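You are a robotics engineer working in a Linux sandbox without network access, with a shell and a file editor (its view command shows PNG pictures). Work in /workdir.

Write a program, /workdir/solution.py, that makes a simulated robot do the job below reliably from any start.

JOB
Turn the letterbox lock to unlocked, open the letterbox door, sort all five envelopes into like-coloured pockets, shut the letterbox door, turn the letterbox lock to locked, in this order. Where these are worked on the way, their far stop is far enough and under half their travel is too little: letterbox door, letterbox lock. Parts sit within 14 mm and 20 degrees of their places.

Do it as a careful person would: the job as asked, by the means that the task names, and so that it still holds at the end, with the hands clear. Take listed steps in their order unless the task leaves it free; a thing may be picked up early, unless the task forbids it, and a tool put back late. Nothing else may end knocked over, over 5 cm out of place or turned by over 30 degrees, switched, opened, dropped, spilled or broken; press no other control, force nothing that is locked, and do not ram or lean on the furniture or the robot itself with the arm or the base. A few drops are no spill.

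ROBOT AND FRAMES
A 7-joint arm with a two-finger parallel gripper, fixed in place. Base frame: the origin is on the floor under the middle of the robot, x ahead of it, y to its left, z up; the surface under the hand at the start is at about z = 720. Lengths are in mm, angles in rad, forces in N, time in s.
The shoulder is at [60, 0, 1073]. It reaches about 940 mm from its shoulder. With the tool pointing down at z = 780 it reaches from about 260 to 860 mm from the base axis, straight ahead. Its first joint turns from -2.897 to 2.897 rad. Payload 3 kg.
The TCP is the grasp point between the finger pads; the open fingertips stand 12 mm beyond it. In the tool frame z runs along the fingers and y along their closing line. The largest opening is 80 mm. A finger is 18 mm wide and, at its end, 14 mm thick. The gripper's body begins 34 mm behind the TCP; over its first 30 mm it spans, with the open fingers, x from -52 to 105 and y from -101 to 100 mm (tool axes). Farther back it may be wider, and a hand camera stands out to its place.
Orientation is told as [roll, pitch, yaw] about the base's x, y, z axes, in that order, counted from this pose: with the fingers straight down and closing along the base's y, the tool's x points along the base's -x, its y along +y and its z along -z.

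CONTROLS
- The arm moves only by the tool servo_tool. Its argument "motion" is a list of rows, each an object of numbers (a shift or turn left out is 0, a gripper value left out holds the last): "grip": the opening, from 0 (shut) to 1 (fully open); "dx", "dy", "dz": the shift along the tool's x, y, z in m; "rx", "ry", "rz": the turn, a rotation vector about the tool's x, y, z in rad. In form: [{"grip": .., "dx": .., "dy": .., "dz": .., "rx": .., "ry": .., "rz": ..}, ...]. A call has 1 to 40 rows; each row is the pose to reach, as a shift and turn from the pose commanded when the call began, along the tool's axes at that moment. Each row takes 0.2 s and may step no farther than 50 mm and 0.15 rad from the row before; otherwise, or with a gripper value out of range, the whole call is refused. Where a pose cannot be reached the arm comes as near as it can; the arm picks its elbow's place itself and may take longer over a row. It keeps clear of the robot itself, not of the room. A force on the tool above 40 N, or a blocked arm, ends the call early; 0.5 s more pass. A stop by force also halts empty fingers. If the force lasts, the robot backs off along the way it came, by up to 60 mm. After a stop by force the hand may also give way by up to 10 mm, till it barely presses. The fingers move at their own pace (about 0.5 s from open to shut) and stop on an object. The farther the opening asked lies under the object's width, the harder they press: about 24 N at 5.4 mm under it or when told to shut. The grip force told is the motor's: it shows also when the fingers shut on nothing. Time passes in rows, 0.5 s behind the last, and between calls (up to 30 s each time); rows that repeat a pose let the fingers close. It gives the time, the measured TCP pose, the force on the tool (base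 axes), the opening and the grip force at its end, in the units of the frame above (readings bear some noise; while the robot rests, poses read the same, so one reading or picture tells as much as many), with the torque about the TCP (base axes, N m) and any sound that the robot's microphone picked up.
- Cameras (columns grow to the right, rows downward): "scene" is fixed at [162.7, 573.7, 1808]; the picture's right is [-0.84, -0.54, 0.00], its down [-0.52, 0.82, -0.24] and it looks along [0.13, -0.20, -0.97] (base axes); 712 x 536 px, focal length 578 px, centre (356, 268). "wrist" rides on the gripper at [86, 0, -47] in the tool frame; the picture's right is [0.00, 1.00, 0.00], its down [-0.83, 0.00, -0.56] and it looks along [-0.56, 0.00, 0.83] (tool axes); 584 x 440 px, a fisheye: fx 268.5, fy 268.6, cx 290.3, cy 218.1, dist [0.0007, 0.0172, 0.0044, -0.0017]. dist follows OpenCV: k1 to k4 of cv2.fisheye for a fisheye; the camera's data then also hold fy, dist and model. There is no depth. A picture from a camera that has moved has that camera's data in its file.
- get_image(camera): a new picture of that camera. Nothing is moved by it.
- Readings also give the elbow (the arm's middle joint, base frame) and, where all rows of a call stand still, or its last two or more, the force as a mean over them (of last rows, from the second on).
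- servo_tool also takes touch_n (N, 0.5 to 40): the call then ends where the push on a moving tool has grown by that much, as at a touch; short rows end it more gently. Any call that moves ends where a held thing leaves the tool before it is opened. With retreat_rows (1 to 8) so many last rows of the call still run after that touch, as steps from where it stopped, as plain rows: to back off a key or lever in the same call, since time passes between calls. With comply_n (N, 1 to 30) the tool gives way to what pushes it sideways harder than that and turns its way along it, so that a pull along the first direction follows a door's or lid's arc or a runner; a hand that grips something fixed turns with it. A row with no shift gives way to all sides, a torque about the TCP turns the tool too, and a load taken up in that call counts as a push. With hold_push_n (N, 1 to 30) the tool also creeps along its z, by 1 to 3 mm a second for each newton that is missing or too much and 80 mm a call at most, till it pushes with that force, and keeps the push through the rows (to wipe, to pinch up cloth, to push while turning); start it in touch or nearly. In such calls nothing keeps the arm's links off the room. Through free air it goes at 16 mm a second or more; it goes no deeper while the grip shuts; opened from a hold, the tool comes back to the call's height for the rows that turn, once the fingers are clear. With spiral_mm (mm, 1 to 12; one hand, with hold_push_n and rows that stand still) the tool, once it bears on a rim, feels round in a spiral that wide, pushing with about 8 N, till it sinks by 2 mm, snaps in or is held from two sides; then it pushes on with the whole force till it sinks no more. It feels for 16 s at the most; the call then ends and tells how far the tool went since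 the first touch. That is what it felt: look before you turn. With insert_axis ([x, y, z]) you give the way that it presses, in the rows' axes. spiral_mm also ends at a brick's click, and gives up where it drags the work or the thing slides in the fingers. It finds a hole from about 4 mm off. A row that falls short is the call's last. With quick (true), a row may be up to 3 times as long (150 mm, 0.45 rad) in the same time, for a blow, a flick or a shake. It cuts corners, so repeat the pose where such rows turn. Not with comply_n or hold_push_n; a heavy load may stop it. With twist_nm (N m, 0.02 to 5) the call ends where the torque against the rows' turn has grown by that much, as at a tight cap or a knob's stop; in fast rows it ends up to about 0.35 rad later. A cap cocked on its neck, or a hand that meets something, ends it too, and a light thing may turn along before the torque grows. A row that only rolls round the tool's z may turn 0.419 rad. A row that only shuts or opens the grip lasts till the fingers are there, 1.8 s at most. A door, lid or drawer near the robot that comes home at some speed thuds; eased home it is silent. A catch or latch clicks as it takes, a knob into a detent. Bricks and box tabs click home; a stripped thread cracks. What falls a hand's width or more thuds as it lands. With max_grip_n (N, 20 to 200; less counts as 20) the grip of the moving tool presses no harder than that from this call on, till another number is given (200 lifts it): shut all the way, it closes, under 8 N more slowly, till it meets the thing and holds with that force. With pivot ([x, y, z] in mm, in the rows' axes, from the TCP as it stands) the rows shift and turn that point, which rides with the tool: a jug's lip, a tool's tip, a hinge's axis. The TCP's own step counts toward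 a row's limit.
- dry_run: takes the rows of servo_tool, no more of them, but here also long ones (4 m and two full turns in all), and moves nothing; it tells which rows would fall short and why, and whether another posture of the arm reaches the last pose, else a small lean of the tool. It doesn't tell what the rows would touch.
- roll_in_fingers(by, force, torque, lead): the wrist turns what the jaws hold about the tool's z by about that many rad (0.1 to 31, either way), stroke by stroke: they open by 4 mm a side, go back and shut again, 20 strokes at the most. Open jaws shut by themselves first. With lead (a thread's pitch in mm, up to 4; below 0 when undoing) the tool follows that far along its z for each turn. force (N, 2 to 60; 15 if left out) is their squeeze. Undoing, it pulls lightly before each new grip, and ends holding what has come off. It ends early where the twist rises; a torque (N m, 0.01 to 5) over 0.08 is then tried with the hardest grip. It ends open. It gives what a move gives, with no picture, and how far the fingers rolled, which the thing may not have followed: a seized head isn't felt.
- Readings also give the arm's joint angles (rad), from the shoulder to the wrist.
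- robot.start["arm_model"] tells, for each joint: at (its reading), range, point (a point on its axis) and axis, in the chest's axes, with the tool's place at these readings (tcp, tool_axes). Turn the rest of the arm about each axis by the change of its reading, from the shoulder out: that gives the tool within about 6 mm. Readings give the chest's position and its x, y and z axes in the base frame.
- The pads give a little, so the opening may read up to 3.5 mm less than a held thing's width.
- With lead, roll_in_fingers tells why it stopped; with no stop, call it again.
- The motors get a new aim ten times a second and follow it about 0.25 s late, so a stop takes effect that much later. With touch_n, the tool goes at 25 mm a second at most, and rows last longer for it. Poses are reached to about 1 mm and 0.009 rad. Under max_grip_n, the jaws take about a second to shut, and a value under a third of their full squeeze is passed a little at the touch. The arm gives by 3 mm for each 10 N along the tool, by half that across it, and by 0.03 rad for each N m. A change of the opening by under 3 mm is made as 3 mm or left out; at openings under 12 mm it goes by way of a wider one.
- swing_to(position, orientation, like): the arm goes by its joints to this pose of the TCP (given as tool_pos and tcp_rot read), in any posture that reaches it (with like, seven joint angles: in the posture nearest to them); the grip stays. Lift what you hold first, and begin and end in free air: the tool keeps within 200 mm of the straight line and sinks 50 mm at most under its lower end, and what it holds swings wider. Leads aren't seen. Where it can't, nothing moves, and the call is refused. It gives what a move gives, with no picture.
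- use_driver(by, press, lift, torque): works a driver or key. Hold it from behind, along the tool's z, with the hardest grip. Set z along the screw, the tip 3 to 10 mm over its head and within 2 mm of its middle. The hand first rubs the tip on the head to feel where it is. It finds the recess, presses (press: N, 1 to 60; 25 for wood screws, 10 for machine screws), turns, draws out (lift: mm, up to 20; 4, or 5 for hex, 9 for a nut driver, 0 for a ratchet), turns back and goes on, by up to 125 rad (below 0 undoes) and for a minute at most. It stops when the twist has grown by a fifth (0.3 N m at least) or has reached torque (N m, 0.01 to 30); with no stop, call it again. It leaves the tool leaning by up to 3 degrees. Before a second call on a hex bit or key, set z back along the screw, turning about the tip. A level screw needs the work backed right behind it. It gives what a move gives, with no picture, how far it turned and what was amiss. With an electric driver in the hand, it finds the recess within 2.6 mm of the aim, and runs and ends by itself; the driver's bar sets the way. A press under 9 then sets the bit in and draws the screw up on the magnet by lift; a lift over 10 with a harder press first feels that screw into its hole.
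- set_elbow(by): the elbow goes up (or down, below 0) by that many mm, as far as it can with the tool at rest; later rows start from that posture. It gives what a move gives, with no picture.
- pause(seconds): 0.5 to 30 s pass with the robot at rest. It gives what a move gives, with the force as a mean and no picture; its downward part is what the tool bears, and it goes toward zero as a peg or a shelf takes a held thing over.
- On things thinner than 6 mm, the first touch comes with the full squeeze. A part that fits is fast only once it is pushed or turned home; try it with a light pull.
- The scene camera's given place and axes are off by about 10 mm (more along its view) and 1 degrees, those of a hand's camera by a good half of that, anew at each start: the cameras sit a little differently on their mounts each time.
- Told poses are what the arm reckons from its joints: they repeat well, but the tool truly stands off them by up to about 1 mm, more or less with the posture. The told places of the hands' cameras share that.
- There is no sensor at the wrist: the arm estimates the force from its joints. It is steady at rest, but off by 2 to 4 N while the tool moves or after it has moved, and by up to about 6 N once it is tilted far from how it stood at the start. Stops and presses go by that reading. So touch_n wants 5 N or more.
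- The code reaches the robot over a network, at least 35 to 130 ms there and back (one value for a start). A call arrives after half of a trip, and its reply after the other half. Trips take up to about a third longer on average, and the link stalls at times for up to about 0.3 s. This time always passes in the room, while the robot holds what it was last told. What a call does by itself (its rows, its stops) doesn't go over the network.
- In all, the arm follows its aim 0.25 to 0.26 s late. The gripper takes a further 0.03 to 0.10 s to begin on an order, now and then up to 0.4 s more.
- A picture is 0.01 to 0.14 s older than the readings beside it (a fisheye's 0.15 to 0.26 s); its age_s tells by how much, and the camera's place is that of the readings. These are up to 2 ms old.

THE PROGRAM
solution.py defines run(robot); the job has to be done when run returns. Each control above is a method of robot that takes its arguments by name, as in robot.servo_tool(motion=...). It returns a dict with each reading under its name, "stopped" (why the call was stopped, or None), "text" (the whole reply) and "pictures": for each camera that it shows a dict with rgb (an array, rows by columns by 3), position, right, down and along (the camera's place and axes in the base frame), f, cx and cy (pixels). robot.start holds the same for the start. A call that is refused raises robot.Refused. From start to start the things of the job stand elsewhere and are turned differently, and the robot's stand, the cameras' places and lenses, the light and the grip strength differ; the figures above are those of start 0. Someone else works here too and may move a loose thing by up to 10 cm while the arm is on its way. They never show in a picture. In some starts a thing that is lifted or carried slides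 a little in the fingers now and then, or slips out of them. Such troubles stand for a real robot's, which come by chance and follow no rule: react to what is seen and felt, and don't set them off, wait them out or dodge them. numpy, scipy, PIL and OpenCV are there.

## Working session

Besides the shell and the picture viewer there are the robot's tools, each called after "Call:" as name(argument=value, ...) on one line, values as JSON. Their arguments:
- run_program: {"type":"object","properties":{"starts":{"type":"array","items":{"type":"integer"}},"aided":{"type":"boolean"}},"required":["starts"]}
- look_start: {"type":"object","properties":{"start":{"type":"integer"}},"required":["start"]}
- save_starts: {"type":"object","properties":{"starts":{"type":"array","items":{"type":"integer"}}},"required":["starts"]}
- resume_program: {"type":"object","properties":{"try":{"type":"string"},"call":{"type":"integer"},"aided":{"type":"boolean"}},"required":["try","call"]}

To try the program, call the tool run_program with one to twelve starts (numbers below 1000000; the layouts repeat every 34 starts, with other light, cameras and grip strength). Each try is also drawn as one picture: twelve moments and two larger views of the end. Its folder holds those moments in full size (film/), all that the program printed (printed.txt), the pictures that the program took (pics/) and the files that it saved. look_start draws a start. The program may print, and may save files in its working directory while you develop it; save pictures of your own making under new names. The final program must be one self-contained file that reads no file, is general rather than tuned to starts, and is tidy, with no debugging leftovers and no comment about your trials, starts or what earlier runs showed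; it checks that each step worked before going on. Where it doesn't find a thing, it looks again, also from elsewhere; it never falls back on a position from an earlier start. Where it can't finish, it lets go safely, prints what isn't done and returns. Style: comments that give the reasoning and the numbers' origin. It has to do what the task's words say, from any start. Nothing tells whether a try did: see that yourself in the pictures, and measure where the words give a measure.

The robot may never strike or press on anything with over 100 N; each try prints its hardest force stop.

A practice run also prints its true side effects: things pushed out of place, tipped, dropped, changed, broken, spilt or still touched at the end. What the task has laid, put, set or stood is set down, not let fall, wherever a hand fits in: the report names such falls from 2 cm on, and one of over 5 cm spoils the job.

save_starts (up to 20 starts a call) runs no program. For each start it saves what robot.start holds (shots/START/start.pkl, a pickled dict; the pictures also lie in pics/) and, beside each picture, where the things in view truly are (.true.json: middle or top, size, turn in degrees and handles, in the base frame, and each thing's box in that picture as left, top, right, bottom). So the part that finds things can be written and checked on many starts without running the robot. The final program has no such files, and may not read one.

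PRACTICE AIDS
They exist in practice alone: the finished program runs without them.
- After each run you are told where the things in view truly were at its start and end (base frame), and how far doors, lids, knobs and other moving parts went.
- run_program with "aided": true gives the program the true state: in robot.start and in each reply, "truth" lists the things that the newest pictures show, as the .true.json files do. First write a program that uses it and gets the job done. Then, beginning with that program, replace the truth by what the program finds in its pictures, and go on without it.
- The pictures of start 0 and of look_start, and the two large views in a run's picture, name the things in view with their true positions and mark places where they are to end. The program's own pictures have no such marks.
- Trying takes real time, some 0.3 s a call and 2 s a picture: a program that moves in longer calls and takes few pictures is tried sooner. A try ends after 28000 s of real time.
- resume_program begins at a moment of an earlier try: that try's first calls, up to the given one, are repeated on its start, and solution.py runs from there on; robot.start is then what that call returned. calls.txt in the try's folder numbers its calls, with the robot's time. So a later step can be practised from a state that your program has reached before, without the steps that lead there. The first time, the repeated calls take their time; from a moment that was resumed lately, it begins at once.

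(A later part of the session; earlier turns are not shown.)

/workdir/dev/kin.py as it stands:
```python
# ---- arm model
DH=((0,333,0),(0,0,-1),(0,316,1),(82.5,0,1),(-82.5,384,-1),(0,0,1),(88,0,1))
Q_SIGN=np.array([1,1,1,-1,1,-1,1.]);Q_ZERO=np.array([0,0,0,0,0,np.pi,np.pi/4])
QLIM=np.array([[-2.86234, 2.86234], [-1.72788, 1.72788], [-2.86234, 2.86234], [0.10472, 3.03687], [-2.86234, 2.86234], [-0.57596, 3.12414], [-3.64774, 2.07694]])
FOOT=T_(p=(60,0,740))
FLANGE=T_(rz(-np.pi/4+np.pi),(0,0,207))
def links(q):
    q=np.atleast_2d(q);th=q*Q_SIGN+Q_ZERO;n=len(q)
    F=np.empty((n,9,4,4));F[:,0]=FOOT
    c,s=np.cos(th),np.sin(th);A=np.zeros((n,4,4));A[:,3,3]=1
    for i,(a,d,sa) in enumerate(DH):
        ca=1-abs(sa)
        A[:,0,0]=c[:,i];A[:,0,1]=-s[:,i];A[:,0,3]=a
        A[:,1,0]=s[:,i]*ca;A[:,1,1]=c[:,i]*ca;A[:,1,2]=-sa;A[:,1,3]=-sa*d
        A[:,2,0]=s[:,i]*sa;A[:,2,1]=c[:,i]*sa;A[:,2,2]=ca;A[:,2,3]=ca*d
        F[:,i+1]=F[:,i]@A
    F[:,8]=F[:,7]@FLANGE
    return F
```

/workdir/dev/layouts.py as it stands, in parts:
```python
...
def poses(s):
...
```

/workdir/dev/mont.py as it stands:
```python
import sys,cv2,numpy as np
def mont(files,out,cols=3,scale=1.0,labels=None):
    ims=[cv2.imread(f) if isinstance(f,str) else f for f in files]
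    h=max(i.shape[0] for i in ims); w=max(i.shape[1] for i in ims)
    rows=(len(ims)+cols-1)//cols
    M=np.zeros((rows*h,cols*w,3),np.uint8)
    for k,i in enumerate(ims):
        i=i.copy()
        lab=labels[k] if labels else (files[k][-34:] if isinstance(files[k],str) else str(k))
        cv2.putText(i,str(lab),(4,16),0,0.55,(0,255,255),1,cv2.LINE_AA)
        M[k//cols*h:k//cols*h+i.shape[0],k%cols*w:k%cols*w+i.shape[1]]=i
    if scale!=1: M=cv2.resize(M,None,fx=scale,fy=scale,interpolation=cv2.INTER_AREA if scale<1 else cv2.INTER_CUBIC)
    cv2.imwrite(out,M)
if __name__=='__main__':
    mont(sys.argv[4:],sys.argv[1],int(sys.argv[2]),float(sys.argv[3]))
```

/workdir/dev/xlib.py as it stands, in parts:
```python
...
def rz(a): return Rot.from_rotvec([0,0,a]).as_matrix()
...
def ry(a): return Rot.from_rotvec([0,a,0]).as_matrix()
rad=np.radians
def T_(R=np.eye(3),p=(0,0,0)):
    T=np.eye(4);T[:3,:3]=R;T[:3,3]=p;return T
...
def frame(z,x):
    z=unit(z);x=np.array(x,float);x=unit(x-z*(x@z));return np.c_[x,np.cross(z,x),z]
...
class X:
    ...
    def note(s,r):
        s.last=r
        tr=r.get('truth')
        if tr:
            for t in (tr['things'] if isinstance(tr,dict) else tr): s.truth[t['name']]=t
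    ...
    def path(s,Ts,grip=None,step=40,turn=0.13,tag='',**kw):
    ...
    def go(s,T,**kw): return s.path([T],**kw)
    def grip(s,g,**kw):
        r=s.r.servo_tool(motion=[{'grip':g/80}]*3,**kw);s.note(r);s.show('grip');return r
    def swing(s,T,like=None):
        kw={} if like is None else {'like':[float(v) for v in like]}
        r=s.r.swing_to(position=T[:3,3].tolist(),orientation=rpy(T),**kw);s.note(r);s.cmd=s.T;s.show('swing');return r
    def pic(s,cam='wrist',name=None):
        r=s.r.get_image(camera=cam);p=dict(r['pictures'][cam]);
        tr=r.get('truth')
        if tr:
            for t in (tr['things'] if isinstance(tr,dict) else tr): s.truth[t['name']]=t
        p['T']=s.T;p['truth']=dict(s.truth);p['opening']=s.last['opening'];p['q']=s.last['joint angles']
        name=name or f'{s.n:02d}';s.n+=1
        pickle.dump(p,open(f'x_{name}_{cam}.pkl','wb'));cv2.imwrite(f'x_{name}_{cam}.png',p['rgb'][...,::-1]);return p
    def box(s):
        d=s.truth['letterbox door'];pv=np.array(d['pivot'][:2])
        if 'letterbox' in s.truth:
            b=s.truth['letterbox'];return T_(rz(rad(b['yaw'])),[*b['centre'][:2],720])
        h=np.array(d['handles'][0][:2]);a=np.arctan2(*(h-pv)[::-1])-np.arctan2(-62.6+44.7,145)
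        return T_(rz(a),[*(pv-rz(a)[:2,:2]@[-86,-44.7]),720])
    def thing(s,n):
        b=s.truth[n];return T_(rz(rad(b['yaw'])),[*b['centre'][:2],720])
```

```bash
cd /workdir; cat >> dev/kin.py <<'E'
def logR(R):
    v=np.stack([R[...,2,1]-R[...,1,2],R[...,0,2]-R[...,2,0],R[...,1,0]-R[...,0,1]],-1)/2
    s=np.linalg.norm(v,axis=-1);a=np.arctan2(s,(np.trace(R,axis1=-2,axis2=-1)-1)/2)
    return v*(a/np.maximum(s,1e-9))[...,None]
def jac(F):
    z=F[:,1:8,:3,2]*Q_SIGN[None,:,None];r=F[:,8:9,:3,3]-F[:,1:8,:3,3]
    return np.concatenate([np.cross(z,r)/300,z],2).transpose(0,2,1)
def ik(T,q,iters=30,margin=0.05):
    q=np.array(np.atleast_2d(q),float)
    for i in range(iters+1):
        F=links(q);e=np.c_[(T[...,:3,3]-F[:,8,:3,3])/300,logR(T[...,:3,:3]@F[:,8,:3,:3].transpose(0,2,1))]
        err=np.linalg.norm(e,axis=1)
        if i==iters or err.max()<1e-3: break
        J=jac(F);lam=1e-4+0.03*err[:,None,None]**2
        dq=(J.transpose(0,2,1)@np.linalg.solve(J@J.transpose(0,2,1)+lam*np.eye(6),e[...,None]))[...,0]
        dq*=np.minimum(1,0.5/np.maximum(np.abs(dq).max(1),1e-9))[:,None]
        q=np.clip(q+dq,QLIM[:,0]+margin,QLIM[:,1]-margin)
    return q,err<4e-3
SPH=[(0,0,0,60,95),(0,-70,0,50,80),(1,0,-80,0,60),(1,0,-30,0,60),(1,0,0,-120,60),(1,0,0,-170,60),
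(2,0,0,30,60),(2,0,0,80,60),(2,0,-120,0,60),(2,0,-170,0,60),
(3,0,0,-60,55),(3,0,0,-100,60),(3,80,60,0,55),(3,80,20,0,55),
(4,0,0,20,55),(4,0,0,60,55),(4,-80,95,0,60),(4,-80,60,0,55),
(5,0,55,0,55),(5,0,80,0,50),(5,0,0,-220,60),(5,0,45,-175,50),(5,0,75,-135,38),(5,0,88,-95,36),(5,0,92,-55,38),
(6,0,0,0,52),(6,45,10,0,50),(6,88,35,0,50),(6,88,-15,0,48),
(7,0,0,70,46),(7,25,45,82,25),(7,45,25,82,25),(7,42,62,85,22),(7,62,42,85,22)]
SPH+=[(8,0,y,-58,25) for y in(-78,-47,-16,16,47,78)]+[(8,0,y,-94,32) for y in(-72,-36,0,36,72)]
SPH+=[(8,87,0,-49,22),(8,58,0,-72,14),(8,-38,0,-50,19)]
SPH=np.array(SPH,float);SL=SPH[:,0].astype(int)
def spheres(F,extra=None):
    S=SPH if extra is None else np.r_[SPH,np.c_[np.full(len(extra),8),extra]]
    G=F[:,S[:,0].astype(int)];return np.einsum('nsij,sj->nsi',G[...,:3,:3],S[:,1:4])+G[...,:3,3],S[:,4],S[:,0]
def gap(q,obst,extra=None,detail=False):
    P,r,l=spheres(links(q),extra);m=l>=3;out=[]
    for T,h in obst:
        d=np.abs((P[:,m]-T[:3,3])@T[:3,:3])-h
        out.append((np.linalg.norm(np.maximum(d,0),axis=2)+np.minimum(d.max(2),0)-r[m]).min(1))
    a=l<=2;b=l>=5
    out.append((np.linalg.norm(P[:,a,None]-P[:,None,b],axis=3)-r[a,None]-r[None,b]).min((1,2))-15)
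    a=(l==5)&(np.arange(len(l))>=20)|(l==4);b=l==8
    out.append((np.linalg.norm(P[:,a,None]-P[:,None,b],axis=3)-r[a,None]-r[None,b]).min((1,2))+10)
    return np.array(out).T if detail else np.min(out,0)
def block(F,lo,hi): lo=np.array(lo,float);hi=np.array(hi,float);return F@T_(p=(lo+hi)/2),(hi-lo)/2
def seeds(n,rng=np.random.default_rng(0)): return rng.uniform(QLIM[:,0],QLIM[:,1],(n,7))
def track(Ts,q):
    Q=[];ok=np.ones(len(q),bool)
    for T in Ts:
        q2,o=ik(T,q,8);ok&=o&(np.abs(q2-q).max(1)<0.45);q=q2;Q.append(q)
    return np.array(Q).transpose(1,0,2),ok
def about(p,R): return T_(R,np.array(p)-R@np.array(p,float))
def postures(Ts,obst,n=150,extra=None):
    q,ok=ik(Ts[0],seeds(n),40,0.15);q=q[ok]
    if not len(q): return []
    Q,ok=track(Ts,q);Q=Q[ok]
    if not len(Q): return []
    g=gap(Q.reshape(-1,7),obst,extra).reshape(len(Q),-1).min(1)
    m=np.minimum(Q-QLIM[:,0],QLIM[:,1]-Q).min((1,2))
    sv=np.linalg.svd(jac(links(Q.reshape(-1,7))),compute_uv=False)[:,-1].reshape(len(Q),-1).min(1)
    sc=np.minimum(g,40)/40+np.minimum(m,0.4)/0.4+np.minimum(sv,0.2)/0.2-5*(g<5)
    return [(sc[i],g[i],m[i],sv[i],Q[i]) for i in np.argsort(-sc)]
E
cat > dev/t2.py <<'E'
exec(open('/workdir/dev/xlib.py').read());exec(open('/workdir/dev/kin.py').read())
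from layouts import poses
np.set_printoptions(precision=2,suppress=True,linewidth=200)
K=np.array([59,-68,143.]);H=np.array([-86,-44.7,0])
turn=lambda a:about(K,ry(rad(a)));door=lambda a:about(H,rz(-rad(a)))
P=lambda c:T_(rz(c[2]),[c[0],c[1],720])
for s in range(34):
    o=poses(s);B=P(o['box'])
    ob=[block(T_(),(-2000,-2000,0),(2000,2000,720)),block(P(o['rack']),(-128,-86,0),(128,86,112)),block(P(o['stand']),(-118,-58,0),(118,62,116))]
    line=f'{s:2d} '
    for b in(10,25,40):
        z=np.array([np.sin(rad(b)),np.cos(rad(b)),0]);G=T_(frame(z,[1,0,0]),K)
        Ts=[B@G@T_(p=(0,0,-d)) for d in(40,20)]+[B@turn(a)@G for a in range(0,91,10)]+[B@door(a)@turn(90)@G for a in range(8,41,8)]
        r=postures(Ts,ob)
        line+=f'| {b}: '+(f'{r[0][1]:4.0f} {r[0][2]:.2f} {r[0][3]:.2f} {r[0][4][2]} ' if r else 'none')
    print(line)
E
cd dev; time python3 t2.py
```

```text
 0 | 10: none| 25:   39 0.24 0.44 [-0.68 -1.43  1.98  2.01 -0.61  0.65  0.76] | 40:   39 0.27 0.41 [-0.76 -1.46  2.    1.82 -0.35  0.96  0.55] 
 1 | 10: none| 25: none| 40:   39 0.09 0.32 [-0.77 -1.62  1.87  1.89 -0.56  0.4   0.74] 
 2 | 10: none| 25:    5 0.16 0.41 [-0.72 -1.56  1.9   1.84 -0.58  0.49  0.73] | 40:   27 0.35 0.37 [ 2.25  1.37 -1.05  1.63 -0.64  0.92  0.67] 
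 3 | 10: none| 25: none| 40:   39 0.11 0.42 [ 0.18  1.02  0.95  2.28 -2.75  1.83  0.84] 
 4 | 10:   38 0.05 0.30 [-0.74 -1.52  1.92  1.84 -0.7   0.5   0.8 ] | 25:   39 0.23 0.33 [-0.81 -1.5   1.98  1.65 -0.45  0.84  0.57] | 40:   39 0.29 0.29 [-1.03 -1.41  2.16  1.34 -0.51  1.27  0.55] 
 5 | 10:   39 0.06 0.33 [-0.81 -1.51  1.93  1.93 -0.64  0.52  0.78] | 25:   39 0.26 0.35 [-0.92 -1.44  2.01  1.74 -0.48  0.88  0.61] | 40:   39 0.28 0.32 [ 2.04  1.39 -1.    1.46 -0.46  1.27  0.56] 
 6 | 10:   39 0.05 0.21 [-0.82 -1.38  2.04  1.72 -0.78  0.73  0.79] | 25:   39 0.17 0.26 [-0.94 -1.39  2.12  1.49 -0.58  1.07  0.61] | 40:   39 0.22 0.20 [-1.11 -1.47  2.18  1.12 -0.46  1.46  0.49] 
 7 | 10: none| 25: none| 40:   39 0.10 0.37 [-0.48 -1.57  1.95  2.2  -0.23  0.63  0.55] 
 8 | 10: none| 25: none| 40:   39 0.10 0.42 [ 0.24  1.02  1.01  2.5  -2.74  2.01  0.87] 
 9 | 10: none| 25: none| 40:   32 0.10 0.30 [ 0.38  0.93  0.78  2.08 -2.75  1.56  0.91] 
10 | 10: none| 25: none| 40: none
11 | 10: none| 25: none| 40: none
12 | 10: none| 25: none| 40:   39 0.06 0.39 [-0.67 -1.62  1.92  2.14 -0.29  0.5   0.58] 
13 | 10: none| 25: none| 40: none
14 | 10: none| 25: none| 40: none
15 | 10: none| 25: none| 40:   34 0.09 0.38 [ 0.19  0.92  0.9   2.36 -2.75  1.77  0.92] 
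16 | 10: none| 25: none| 40:   31 0.14 0.44 [ 0.33  1.1   0.92  2.   -2.69  1.78  0.77] 
17 | 10: none| 25:   39 0.26 0.38 [-0.84 -1.45  1.99  1.76 -0.62  0.7   0.7 ] | 40:   39 0.33 0.35 [ 2.15  1.4  -1.03  1.52 -0.54  1.09  0.59] 
18 | 10: none| 25: none| 40: none
19 | 10: none| 25:   39 0.19 0.40 [-0.93 -1.54  1.93  1.73 -0.6   0.57  0.71] | 40:   39 0.30 0.33 [ 2.    1.34 -0.96  1.48 -0.72  1.03  0.67] 
20 | 10: none| 25:   39 0.17 0.40 [-0.65 -1.5   1.92  1.97 -0.71  0.48  0.84] | 40:   39 0.31 0.40 [-0.77 -1.39  2.04  1.79 -0.58  0.86  0.68] 
21 | 10: none| 25: none| 40:    7 0.11 0.37 [ 0.27  0.96  0.88  2.2  -2.75  1.71  0.87] 
22 | 10: none| 25: none| 40:   37 0.05 0.25 [ 0.44  0.85  0.68  2.08 -2.75  1.47  0.99] 
23 | 10: none| 25: none| 40:   39 0.13 0.24 [ 2.17  1.36 -1.1   1.73 -0.94  0.65  0.9 ] 
24 | 10: none| 25: none| 40:   39 0.19 0.39 [-0.76 -1.5   1.95  1.89 -0.5   0.64  0.66] 
25 | 10: none| 25: none| 40:   31 0.08 0.28 [ 0.27  0.9   0.75  2.09 -2.75  1.52  0.94] 
26 | 10: none| 25:   39 0.19 0.34 [ 2.27  1.53 -1.19  1.65 -0.41  0.8   0.56] | 40:   39 0.29 0.29 [ 2.07  1.43 -1.01  1.35 -0.49  1.23  0.54] 
27 | 10: none| 25:   39 0.27 0.36 [-0.83 -1.46  2.    1.71 -0.52  0.8   0.63] | 40:   39 0.32 0.32 [-1.01 -1.4   2.13  1.44 -0.5   1.2   0.56] 
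28 | 10: none| 25: none| 40: none
29 | 10:    3 0.06 0.33 [ 2.4   1.51 -1.22  1.93 -0.7   0.49  0.82] | 25:   26 0.25 0.36 [-0.82 -1.48  1.99  1.75 -0.45  0.83  0.6 ] | 40:   39 0.30 0.32 [ 2.15  1.43 -1.04  1.48 -0.42  1.22  0.54] 
30 | 10: none| 25: none| 40:   39 0.12 0.36 [-0.82 -1.61  1.89  1.93 -0.44  0.48  0.65] 
31 | 10: none| 25: none| 40: none
32 | 10:   39 0.05 0.39 [-1.33 -1.52  1.91  2.1  -0.67  0.43  0.86] | 25:   39 0.20 0.41 [-1.38 -1.53  1.95  1.95 -0.32  0.74  0.56] | 40:   39 0.33 0.38 [-1.58 -1.37  2.09  1.7  -0.43  1.15  0.59] 
33 | 10:   39 0.10 0.37 [-1.36 -1.46  1.96  2.1  -0.61  0.56  0.79] | 25:   39 0.26 0.39 [-1.45 -1.42  2.01  1.92 -0.4   0.9   0.61] | 40:   39 0.31 0.37 [-1.61 -1.39  2.09  1.67 -0.35  1.25  0.56] 
real	0m5.480s
user	0m5.396s
sys	0m0.139s
```

```bash
cd /workdir; cat > dev/xplan.py <<'E'
K=np.array([59,-68,143.]);H=np.array([-86,-44.7,0])
turn=lambda a:about(K,ry(rad(a)));door=lambda a:about(H,rz(-rad(a)))
def world(x,ang=0,box=True):
    ob=[block(T_(),(-2000,-2000,0),(2000,2000,720)),block(x.thing('sorting rack'),(-128,-86,0),(128,86,125))]
    if 'letter stand' in x.truth: ob.append(block(x.thing('letter stand'),(-118,-58,0),(118,62,116)))
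    if box:
        B=x.box();ob+=[block(B,(-108,-50,0),(108,50,292)),block(B@door(ang),(-86,-52,16),(86,-38,262)),block(B@door(ang),(45,-75,130),(73,-20,156))]
    return ob
def jline(a,b,step=0.04):
    n=int(np.abs(b-a).max()/step)+2;return a+(b-a)*np.linspace(0,1,n)[:,None]
def route(a,b,ob,extra=None):
    need=min(25,gap(a,ob,extra)[0]-2,gap(b,ob,extra)[0]-2)
    free=lambda u,v:gap(jline(u,v),ob,extra).min()>=need
    if free(a,b): return [b]
    rng=np.random.default_rng(1);best=None
    for sg in(0.2,0.4,0.7,1.0,1.4):
        for i in range(150):
            v=np.clip((a+b)/2+rng.normal(0,sg,7),QLIM[:,0]+.1,QLIM[:,1]-.1)
            L=np.linalg.norm(v-a)+np.linalg.norm(v-b)
            if (best is None or L<best[0]) and gap(v,ob,extra)[0]>40 and free(a,v) and free(v,b): best=(L,v)
        if best: return [best[1],b]
    raise RuntimeError('no route')
def joints_to(x,b,ob,extra=None):
    a=np.array(x.last['joint angles'])
    for v in route(a,b,ob,extra):
        n=int(np.abs(v-a).max()/0.7)+1
        for i in range(n):
            q=a+(v-a)*(i+1)/n;x.swing(links(q)[0,8],q);e=np.abs(q-x.last['joint angles']).max()
            if e>0.05: print('   joint error',e)
        a=v
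def reach(x,Ts,ob,ob2=None,extra=None):
    r=postures(Ts,ob if ob2 is None else ob2,200,extra);q0=np.array(x.last['joint angles'])
    r.sort(key=lambda t:-t[0]+0.1*np.linalg.norm(t[4][0]-q0));print('posture',np.round(r[0][:4],2),r[0][4][0].round(2),r[0][4][-1].round(2))
    joints_to(x,r[0][4][0],ob,extra)
def tr(x,*n):
    x.note(x.r.get_image(camera='wrist')) if 0 else None
    for k in n:
        t=x.truth.get(k,{});print('    ',k,{a:t[a] for a in('centre','yaw','tilt','now','foot_top_z') if a in t})
E
cat > dev/e3.py <<'E'
def run(robot):
    x=X(robot);B=x.box();b=rad(35)
    z=np.array([np.sin(b),np.cos(b),0]);G=T_(frame(z,[1,0,0]),K)
    Ts=[B@G@T_(p=(0,0,-d)) for d in(70,40,20)]+[B@turn(a)@G for a in range(0,91,10)]+[B@door(a)@turn(90)@G for a in range(8,65,8)]
    x.grip(30)
    reach(x,Ts,world(x),world(x,box=False));x.pic()
    x.go(B@G@T_(p=(0,0,-20)));x.go(B@G,step=8);x.pic();st=lambda:tr(x,'letterbox','letterbox lock','black key','letterbox door','brown envelope')
    st();x.grip(0);x.pic();st()
    for a in(10,45,80,90,95):
        x.path([B@turn(a-d)@G for d in((25,15,5,0) if a in(45,80) else (0,))],tag=f'turn {a}');st()
    x.go(B@turn(90)@G)
    x.pic()
    for a in(2,5,10,20,30,40,50,60):
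        x.path([B@door(a-d)@turn(90)@G for d in((7.5,5,2.5,0) if a>10 else (0,))],tag=f'door {a}');st()
    x.pic();x.pic('scene')
    x.grip(30)
    x.go(x.cmd@T_(p=[0,0,-50]));st()
    x.go(T_(p=[0,0,200])@x.cmd);x.pic();st()
    reach(x,[B@T_(frame([0,1,-1.1],[0,-1,-1]),[90,-170,250])],world(x,60));x.pic();x.pic('scene');st()
E
cat dev/xlib.py dev/kin.py dev/xplan.py dev/e3.py > solution.py
```

```text
(no output)
```

Call:
run_program(starts=[32], aided=true)

```text
start 32: the program ran to its end; ended at 39 s after 36 calls; force stops 0; side effects: letterbox is still touched; picture: runs/006_start32/film.png
truly, at the start (base frame, mm): letterbox door middle [677.0, 274.0, 858.0], turned to 0.0 degrees (shut 0.0, open 112.0); sorting rack middle [697.0, -77.0, 776.0], turned 162.0 degrees; brown envelope middle [721.0, 246.0, 832.0], turned 156.0 degrees; red envelope middle [437.0, -80.0, 781.0], turned -66.0 degrees; purple envelope middle [379.0, -106.0, 781.0], turned -66.0 degrees; orange envelope middle [466.0, -67.0, 781.0], turned -66.0 degrees; teal envelope middle [408.0, -93.0, 781.0], turned -66.0 degrees; black key middle [645.0, 224.0, 863.0], turned -24.0 degrees; letterbox middle [717.0, 256.0, 866.0], turned -114.0 degrees
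truly, at the end (base frame, mm): letterbox lock middle [599.0, 222.0, 832.0], turned to 81.7 degrees (shut 0.0, open 90.0); letterbox door middle [611.0, 281.0, 836.0], turned to 9.5 degrees (shut 0.0, open 112.0); sorting rack middle [697.0, -77.0, 776.0], turned 162.0 degrees; red envelope middle [437.0, -80.0, 781.0], turned -66.0 degrees; purple envelope middle [379.0, -106.0, 781.0], turned -66.0 degrees; orange envelope middle [466.0, -67.0, 781.0], turned -66.0 degrees; teal envelope middle [408.0, -93.0, 781.0], turned -66.0 degrees; black key middle [583.0, 228.0, 832.0], turned -20.0 degrees; letterbox middle [658.0, 272.0, 870.0], turned -99.0 degrees; letter stand middle [419.0, -88.0, 738.0], turned -66.0 degrees
truly, parts that move: letterbox door turns from 0 (shut) to 112 (open) degrees: 0 at the start, 0 to 60 on the way, 9.5 at the end; letterbox lock turns from 0 (shut) to 90 (open) degrees: 0 at the start, 0 to 81.7 on the way, 81.7 at the end
brown envelope {'centre': [721.0, 246.0, 832.0], 'yaw': 156.0, 'tilt': 70, 'foot_top_z': [724.0, 940.0]}
grip t 30.3 p [564.3, 360.2, 862.5] F [1.4, -2.3, 0.4] M [0.12, 0.24, -0.21] op 30.2 0.2 q [1.569, 1.363, -1.18, 1.354, 0.337, 1.546, 1.951] stop None 
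 t 31.4 p [559.8, 400.6, 891.0] F [2.5, -1.0, 1.9] M [0.1, 0.22, -0.19] op 30.2 0.2 q [1.52, 1.374, -1.203, 1.166, 0.34, 1.688, 1.967] stop None 
     letterbox {'centre': [717.0, 256.0, 866.0], 'yaw': -114.0, 'tilt': 0, 'foot_top_z': [720.0, 1012.0]}
     letterbox lock {'centre': [566.0, 329.0, 855.0], 'now': 81.7}
     black key {'centre': [566.0, 345.0, 863.0], 'yaw': -83.0, 'tilt': 85, 'foot_top_z': [850.0, 875.0]}
     letterbox door {'centre': [625.0, 343.0, 858.0], 'now': 60.0}
     brown envelope {'centre': [721.0, 246.0, 832.0], 'yaw': 156.0, 'tilt': 70, 'foot_top_z': [724.0, 940.0]}
 t 33.2 p [559.2, 400.8, 1091.6] F [0.6, -0.4, 1.0] M [0.05, 0.23, -0.03] op 30.2 0.1 q [1.484, 1.171, -1.333, 0.99, 0.188, 1.939, 1.803] stop None 
     letterbox {'centre': [717.0, 256.0, 866.0], 'yaw': -114.0, 'tilt': 0, 'foot_top_z': [720.0, 1012.0]}
     letterbox lock {'centre': [566.0, 329.0, 855.0], 'now': 81.7}
     black key {'centre': [566.0, 345.0, 863.0], 'yaw': -83.0, 'tilt': 85, 'foot_top_z': [850.0, 875.0]}
     letterbox door {'centre': [625.0, 343.0, 858.0], 'now': 60.0}
     brown envelope {'centre': [721.0, 246.0, 832.0], 'yaw': 156.0, 'tilt': 70, 'foot_top_z': [724.0, 940.0]}
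posture [ 2.29 11.45  0.52  0.41] [ 2.18  0.87 -1.47  2.51  0.6   0.3   0.74] [ 2.18  0.87 -1.47  2.51  0.6   0.3   0.74]
swing t 35.0 p [583.2, 387.3, 1044.6] F [3.8, -0.2, 3.2] M [0.2, 0.52, -0.05] op 30.2 0.0 q [1.709, 1.04, -1.351, 1.503, 0.288, 1.381, 1.464] stop None 
swing t 36.6 p [571.4, 338.8, 1005.1] F [-0.9, -1.7, 11.7] M [0.14, 0.6, -0.05] op 30.6 1.6 q [1.948, 0.949, -1.424, 2.009, 0.436, 0.841, 1.103] stop None 
swing t 38.3 p [524.9, 243.0, 969.8] F [2.4, 0.1, 3.3] M [0.16, 0.31, -0.09] op 30.0 0.1 q [2.176, 0.869, -1.473, 2.517, 0.597, 0.29, 0.737] stop None 
     letterbox {'centre': [658.0, 272.0, 870.0], 'yaw': -99.0, 'tilt': 27, 'foot_top_z': [717.0, 1023.0]}
     letterbox lock {'centre': [599.0, 222.0, 832.0], 'now': 81.7}
     black key {'centre': [583.0, 228.0, 832.0], 'yaw': -20.0, 'tilt': 89, 'foot_top_z': [812.0, 852.0]}
     letterbox door {'centre': [611.0, 281.0, 836.0], 'now': 9.5}
     brown envelope {'centre': [631.0, 267.0, 826.0], 'yaw': -11.0, 'tilt': 125, 'foot_top_z': [728.0, 923.0]}
```

```bash
cd /workdir/runs/006_start32; sed -e 's/chest.*//' printed.txt | grep -v -e "brown env" -e "letterbox {" | cut -c1-200 | awk '!s[$0]++' | head -44;  python3 ../../dev/mont.py ../../dev/m2.png 4 0.7 x_*.png
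```

```text
grip t 1.6 p [466.7, 295.2, 1071.5] F [0.0, 0.0, 0.0] M [0.01, -0.01, 0.01] op 30.2 0.1 q [0.627, -0.131, 0.002, 2.22, 0.0, 1.054, 0.628] stop None 
posture [ 2.3  39.    0.13  0.27] [ 1.79  1.58 -1.2   1.72 -0.12  1.12  0.41] [ 1.54  1.49 -1.31  1.21  0.5   1.69  1.93]
swing t 3.5 p [519.0, 319.1, 906.9] F [1.4, -1.0, 0.6] M [0.06, 0.04, 0.01] op 30.2 0.0 q [1.237, 0.431, -0.565, 2.005, -0.173, 1.0, 0.552] stop None 
swing t 5.2 p [555.9, 257.0, 817.4] F [-0.1, 0.0, 1.7] M [0.12, 0.19, 0.02] op 30.2 0.1 q [1.496, 0.984, -0.862, 1.864, -0.178, 1.061, 0.503] stop None 
swing t 7.0 p [595.1, 290.0, 863.4] F [3.4, -3.3, -0.1] M [-0.02, 0.14, -0.15] op 30.2 0.0 q [1.773, 1.546, -1.18, 1.719, -0.162, 1.121, 0.433] stop None 
 t 8.1 p [620.1, 247.0, 862.3] F [2.1, -0.7, -0.2] M [0.03, 0.22, -0.25] op 30.2 0.1 q [1.686, 1.463, -1.133, 1.778, -0.312, 1.035, 0.529] stop None 
 t 9.4 p [630.1, 229.5, 862.5] F [3.8, -0.9, 0.1] M [0.03, 0.24, -0.37] op 30.2 0.0 q [1.665, 1.466, -1.14, 1.799, -0.321, 0.991, 0.536] stop None 
     letterbox lock {'centre': [656.0, 210.0, 863.0], 'now': 0.0}
     black key {'centre': [645.0, 224.0, 863.0], 'yaw': -24.0, 'tilt': 2, 'foot_top_z': [859.0, 866.0]}
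     letterbox door {'centre': [677.0, 274.0, 858.0], 'now': 0.0}
grip t 10.9 p [630.0, 229.5, 862.6] F [4.8, -3.2, 0.9] M [0.14, 0.15, -0.36] op 5.6 37.2 q [1.667, 1.47, -1.14, 1.798, -0.321, 0.995, 0.539] stop None 
     black key {'centre': [645.0, 224.0, 863.0], 'yaw': -24.0, 'tilt': 0, 'foot_top_z': [860.0, 866.0]}
     letterbox door {'centre': [677.0, 274.0, 858.0], 'now': -0.0}
turn 10 t 12.1 p [630.4, 229.2, 862.8] F [1.1, -1.3, 0.2] M [0.0, 0.24, -0.45] op 5.1 36.8 q [1.67, 1.424, -1.148, 1.838, -0.264, 0.925, 0.628] stop None 
     black key {'centre': [645.0, 224.0, 863.0], 'yaw': -24.0, 'tilt': 10, 'foot_top_z': [858.0, 868.0]}
turn 45 t 14.1 p [630.4, 229.4, 862.3] F [3.1, -2.3, 1.2] M [0.07, 0.3, -0.2] op 5.1 36.8 q [1.705, 1.283, -1.176, 2.033, -0.065, 0.571, 0.927] stop None 
     black key {'centre': [645.0, 224.0, 863.0], 'yaw': -24.0, 'tilt': 44, 'foot_top_z': [853.0, 873.0]}
turn 80 t 16.1 p [630.3, 229.4, 862.3] F [4.9, -1.9, -0.7] M [0.04, 0.43, -0.08] op 5.1 37.3 q [1.684, 1.161, -1.143, 2.232, 0.157, 0.096, 1.161] stop None 
     black key {'centre': [645.0, 223.0, 863.0], 'yaw': -24.0, 'tilt': 79, 'foot_top_z': [851.0, 875.0]}
     letterbox door {'centre': [677.0, 274.0, 858.0], 'now': 0.1}
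turn 90 t 17.2 p [630.0, 229.7, 862.3] F [4.5, -1.3, 1.0] M [0.16, 0.61, -0.07] op 5.1 37.6 q [1.655, 1.129, -1.108, 2.276, 0.227, -0.061, 1.225] stop None 
     black key {'centre': [645.0, 223.0, 863.0], 'yaw': -24.0, 'tilt': 90, 'foot_top_z': [851.0, 875.0]}
     letterbox door {'centre': [676.0, 274.0, 858.0], 'now': 0.2}
turn 95 t 18.0 p [630.8, 229.0, 862.7] F [2.7, -2.1, 0.0] M [0.18, 0.44, 0.11] op 5.1 37.0 q [1.627, 1.103, -1.082, 2.292, 0.25, -0.14, 1.246] stop None 
     black key {'centre': [645.0, 223.0, 863.0], 'yaw': -24.0, 'tilt': 94, 'foot_top_z': [851.0, 875.0]}
     letterbox door {'centre': [677.0, 273.0, 858.0], 'now': -0.0}
 t 18.9 p [630.6, 229.2, 862.6] F [3.1, -2.8, 0.8] M [0.18, 0.46, 0.04] op 5.1 37.0 q [1.651, 1.124, -1.107, 2.274, 0.229, -0.059, 1.216] stop None 
door 2 t 19.8 p [626.3, 232.6, 862.5] F [5.7, -2.9, 0.7] M [0.19, 0.52, -0.09] op 5.1 36.9 q [1.679, 1.138, -1.117, 2.269, 0.244, -0.007, 1.239] stop None 
     black key {'centre': [641.0, 226.0, 863.0], 'yaw': -26.0, 'tilt': 90, 'foot_top_z': [851.0, 875.0]}
     letterbox door {'centre': [674.0, 275.0, 858.0], 'now': 2.1}
door 5 t 20.6 p [620.6, 236.3, 862.3] F [5.9, -0.5, -0.4] M [0.15, 0.23, -0.21] op 5.1 36.9 q [1.716, 1.157, -1.133, 2.258, 0.264, 0.068, 1.271] stop None 
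     black key {'centre': [635.0, 229.0, 863.0], 'yaw': -29.0, 'tilt': 90, 'foot_top_z': [851.0, 875.0]}
     letterbox door {'centre': [670.0, 277.0, 858.0], 'now': 4.8}
door 10 t 21.5 p [610.7, 245.4, 862.6] F [5.6, -3.9, 0.2] M [0.23, 0.33, -0.11] op 5.1 37.0 q [1.77, 1.189, -1.157, 2.231, 0.29, 0.202, 1.332] stop None 
     black key {'centre': [624.0, 237.0, 863.0], 'yaw': -34.0, 'tilt': 90, 'foot_top_z': [851.0, 875.0]}
     letterbox door {'centre': [664.0, 281.0, 858.0], 'now': 9.9}
door 20 t 22.9 p [593.1, 264.2, 862.4] F [4.5, -3.6, 0.8] M [0.3, 0.34, -0.14] op 5.1 37.1 q [1.836, 1.246, -1.194, 2.143, 0.311, 0.478, 1.461] stop None 
     black key {'centre': [604.0, 253.0, 863.0], 'yaw': -44.0, 'tilt': 90, 'foot_top_z': [851.0, 875.0]}
     letterbox door {'centre': [651.0, 290.0, 858.0], 'now': 20.1}
door 30 t 24.3 p [579.4, 286.0, 862.5] F [2.1, -3.9, 1.0] M [0.31, 0.33, 0.02] op 5.1 37.5 q [1.843, 1.281, -1.213, 2.012, 0.311, 0.75, 1.58] stop None 
     black key {'centre': [589.0, 273.0, 863.0], 'yaw': -54.0, 'tilt': 90, 'foot_top_z': [851.0, 875.0]}
     letterbox door {'centre': [641.0, 301.0, 858.0], 'now': 30.0}
door 40 t 25.7 p [570.3, 309.4, 862.4] F [1.7, -1.4, 0.6] M [0.04, 0.27, -0.11] op 5.1 36.7 q [1.799, 1.311, -1.216, 1.84, 0.309, 1.018, 1.702] stop None 
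     black key {'centre': [577.0, 295.0, 863.0], 'yaw': -64.0, 'tilt': 90, 'foot_top_z': [851.0, 875.0]}
```

View /workdir/dev/m2.png

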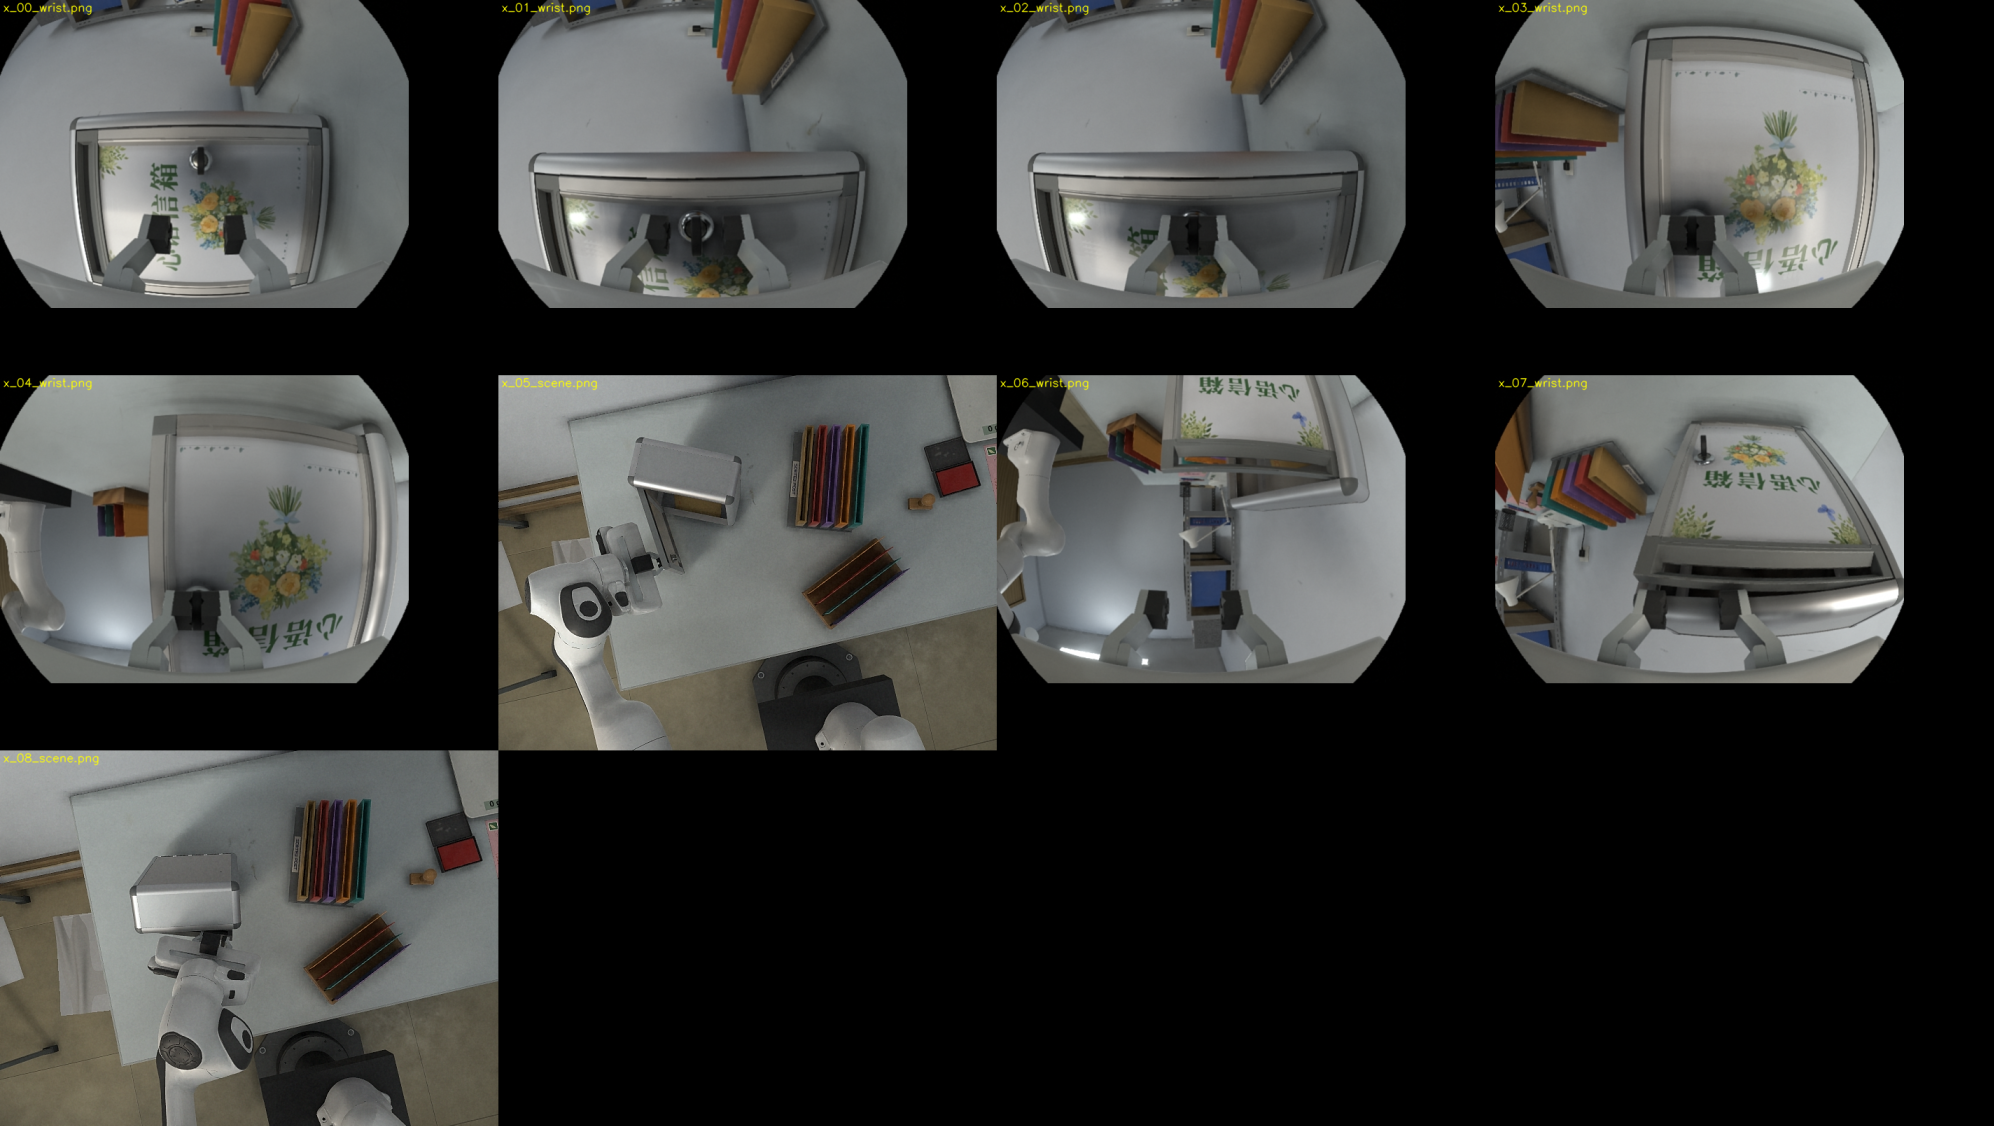

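```bash
cd /workdir; tail -12 runs/006_start32/calls.txt; python3 - <<'E'
s=open('dev/kin.py').read()
s=s.replace("SPH=np.array(SPH,float)","SPH+=[(8,0,y,z,r) for y in(-44,-15,15,44) for z,r in((0,14),(-22,20))]\nSPH=np.array(SPH,float)")
open('dev/kin.py','w').write(s)
E
cat > dev/e4.py <<'E'
def run(robot):
    x=X(robot);B=T_(rz(rad(-114)),[717,256,720]);st=lambda:tr(x,'letterbox','letterbox door','brown envelope')
    x.box=lambda:B
    x.thing=lambda n:{'sorting rack':T_(rz(rad(162)),[697,-77,720]),'letter stand':T_(rz(rad(-66)),[419,-88,720])}[n];x.truth['letter stand']=1
    x.go(T_(p=[0,0,40])@x.cmd,grip=0)
    D=frame([0,0,-1],[0,-1,0])
    push=lambda a,z=245:B@door(a)@T_(p=(60,-28,z))@T_(rz(rad(a)*0.6)@D)
    Ts=[push(50,330),push(50,280)]+[push(a) for a in range(50,116,5)]
    reach(x,Ts,world(x,60),world(x,box=False));x.pic()
    x.path(Ts[1:3],step=15);st()
    for a in(70,90,105,112): x.path([push(a-d) for d in(15,12,9,6,3,0) if a-d>{70:50,90:70,105:90,112:105}[a]]);st()
    x.path([push(105),push(105,340)]);st();x.pic('scene')
    x.grip(80)
    for p,z in(([20,-170,240],[0,1,-1.0]),([10,-100,200],[0,1,-0.8]),([90,-110,190],[-0.6,1,-0.8])):
        reach(x,[B@T_(frame(z,[0,0,-1]),p)],world(x,112));x.pic();st()
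    x.pic('scene')
E
cat dev/xlib.py dev/kin.py dev/xplan.py dev/e4.py > solution.py
```

```text
25 28.6 s servo_tool
26 28.7 s get_image
27 28.8 s get_image
28 30.3 s servo_tool
29 31.4 s servo_tool
30 33.2 s servo_tool
31 33.3 s get_image
32 35.0 s swing_to
33 36.6 s swing_to
34 38.3 s swing_to
35 38.4 s get_image
36 38.5 s get_image
```

Call:
resume_program(try="runs/006_start32", call=30, aided=true)

```text
start 32: the program ran to its end; ended at 60 s after 22 calls; force stops 0; side effects: none; picture: runs/007_start32/film.png
truly, at the start (base frame, mm): letterbox door middle [677.0, 274.0, 858.0], turned to 0.0 degrees (shut 0.0, open 112.0); sorting rack middle [697.0, -77.0, 776.0], turned 162.0 degrees; brown envelope middle [721.0, 246.0, 832.0], turned 156.0 degrees; red envelope middle [437.0, -80.0, 781.0], turned -66.0 degrees; purple envelope middle [379.0, -106.0, 781.0], turned -66.0 degrees; orange envelope middle [466.0, -67.0, 781.0], turned -66.0 degrees; teal envelope middle [408.0, -93.0, 781.0], turned -66.0 degrees; black key middle [645.0, 224.0, 863.0], turned -24.0 degrees; letterbox middle [717.0, 256.0, 866.0], turned -114.0 degrees
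truly, at the end (base frame, mm): letterbox lock middle [612.0, 462.0, 855.0], turned to 81.7 degrees (shut 0.0, open 90.0); letterbox door middle [656.0, 420.0, 858.0], turned to 112.0 degrees (shut 0.0, open 112.0); sorting rack middle [697.0, -77.0, 776.0], turned 162.0 degrees; brown envelope middle [714.0, 247.0, 832.0], turned 152.0 degrees; red envelope middle [437.0, -80.0, 781.0], turned -66.0 degrees; purple envelope middle [379.0, -106.0, 781.0], turned -66.0 degrees; orange envelope middle [466.0, -67.0, 781.0], turned -66.0 degrees; teal envelope middle [408.0, -93.0, 781.0], turned -66.0 degrees; letterbox middle [711.0, 258.0, 866.0], turned -118.0 degrees; letter stand middle [419.0, -88.0, 738.0], turned -66.0 degrees
truly, parts that move: letterbox door turns from 0 (shut) to 112 (open) degrees: 0 at the start, 0 to 112 on the way, 112 at the end; letterbox lock turns from 0 (shut) to 90 (open) degrees: 81.7 at the start, 81.7 to 81.7 on the way, 81.7 at the end
     letterbox door {'centre': [656.0, 420.0, 858.0], 'now': 112.0}
     brown envelope {'centre': [714.0, 247.0, 832.0], 'yaw': 152.0, 'tilt': 70, 'foot_top_z': [724.0, 940.0]}
grip t 49.8 p [587.0, 431.7, 1060.2] F [1.5, -0.7, -1.4] M [0.12, 0.1, 0.04] op 80.0 0.1 q [1.524, 0.773, -1.19, 1.471, 0.717, 1.384, 1.456] stop None 
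posture [ 3.   58.75  0.64  0.41] [ 2.08  1.09 -1.38  2.29  0.74  0.42  0.74] [ 2.08  1.09 -1.38  2.29  0.74  0.42  0.74]
swing t 51.6 p [625.8, 283.8, 1051.2] F [3.7, -1.9, -0.9] M [0.26, 0.4, 0.01] op 80.0 0.0 q [1.887, 0.967, -1.511, 2.054, 0.586, 0.677, 0.932] stop None 
swing t 52.8 p [553.2, 306.9, 959.9] F [3.2, -1.7, 0.8] M [0.21, 0.26, 0.07] op 80.0 0.0 q [2.077, 1.073, -1.379, 2.3, 0.721, 0.407, 0.757] stop None 
     letterbox {'centre': [711.0, 258.0, 866.0], 'yaw': -118.0, 'tilt': 0, 'foot_top_z': [720.0, 1012.0]}
     letterbox door {'centre': [656.0, 420.0, 858.0], 'now': 112.0}
     brown envelope {'centre': [714.0, 247.0, 832.0], 'yaw': 152.0, 'tilt': 70, 'foot_top_z': [724.0, 940.0]}
posture [ 2.57 22.67  0.46  0.33] [ 1.86  1.27 -1.26  2.14  0.93  0.31  0.65] [ 1.86  1.27 -1.26  2.14  0.93  0.31  0.65]
swing t 54.2 p [622.0, 286.7, 919.9] F [3.2, -1.2, 0.4] M [0.18, 0.3, 0.03] op 80.0 0.1 q [1.847, 1.244, -1.25, 2.147, 0.897, 0.286, 0.665] stop None 
     letterbox {'centre': [711.0, 258.0, 866.0], 'yaw': -118.0, 'tilt': 0, 'foot_top_z': [720.0, 1012.0]}
     letterbox door {'centre': [656.0, 420.0, 858.0], 'now': 112.0}
     brown envelope {'centre': [714.0, 247.0, 832.0], 'yaw': 152.0, 'tilt': 70, 'foot_top_z': [724.0, 940.0]}
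posture [ 2.6  28.25  0.36  0.35] [ 1.96  1.3  -1.31  2.34  2.5   0.47 -1.17] [ 1.96  1.3  -1.31  2.34  2.5   0.47 -1.17]
swing t 56.0 p [605.0, 252.0, 914.9] F [5.2, -1.3, 0.1] M [0.12, 0.33, 0.01] op 80.0 0.0 q [1.868, 1.204, -1.241, 2.217, 1.384, 0.286, 0.066] stop None 
   joint error 0.06001052514874056
swing t 57.7 p [590.5, 230.3, 908.6] F [3.3, -1.5, 0.5] M [0.16, 0.36, 0.03] op 80.0 0.1 q [1.911, 1.255, -1.278, 2.267, 1.969, 0.377, -0.579] stop None 
swing t 59.3 p [580.3, 218.5, 910.2] F [5.7, -1.3, -0.3] M [0.24, 0.42, 0.19] op 80.0 0.0 q [1.963, 1.314, -1.314, 2.34, 2.494, 0.473, -1.154] stop None 
     letterbox {'centre': [711.0, 258.0, 866.0], 'yaw': -118.0, 'tilt': 0, 'foot_top_z': [720.0, 1012.0]}
     letterbox door {'centre': [656.0, 420.0, 858.0], 'now': 112.0}
     brown envelope {'centre': [714.0, 247.0, 832.0], 'yaw': 152.0, 'tilt': 70, 'foot_top_z': [724.0, 940.0]}
```

```bash
cd /workdir/runs/007_start32; grep -e "letterbox" printed.txt | head -12; ls x_*png;  python3 ../../dev/mont.py ../../dev/m2.png 2 1.45 x_0[234]_wrist.png x_05_scene.png
```

```text
     letterbox {'centre': [717.0, 256.0, 866.0], 'yaw': -114.0, 'tilt': 0, 'foot_top_z': [720.0, 1012.0]}
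     letterbox door {'centre': [625.0, 343.0, 858.0], 'now': 60.0}
     letterbox {'centre': [717.0, 256.0, 866.0], 'yaw': -114.0, 'tilt': 0, 'foot_top_z': [720.0, 1012.0]}
     letterbox door {'centre': [626.0, 365.0, 858.0], 'now': 74.8}
     letterbox {'centre': [717.0, 256.0, 866.0], 'yaw': -114.0, 'tilt': 0, 'foot_top_z': [720.0, 1012.0]}
     letterbox door {'centre': [635.0, 394.0, 858.0], 'now': 95.1}
     letterbox {'centre': [717.0, 256.0, 866.0], 'yaw': -114.0, 'tilt': 0, 'foot_top_z': [720.0, 1012.0]}
     letterbox door {'centre': [649.0, 412.0, 858.0], 'now': 110.2}
     letterbox {'centre': [711.0, 258.0, 866.0], 'yaw': -118.0, 'tilt': 0, 'foot_top_z': [720.0, 1012.0]}
     letterbox door {'centre': [656.0, 420.0, 858.0], 'now': 112.0}
     letterbox {'centre': [711.0, 258.0, 866.0], 'yaw': -118.0, 'tilt': 0, 'foot_top_z': [720.0, 1012.0]}
     letterbox door {'centre': [656.0, 420.0, 858.0], 'now': 112.0}
x_00_wrist.png
x_01_scene.png
x_02_wrist.png
x_03_wrist.png
x_04_wrist.png
x_05_scene.png
```

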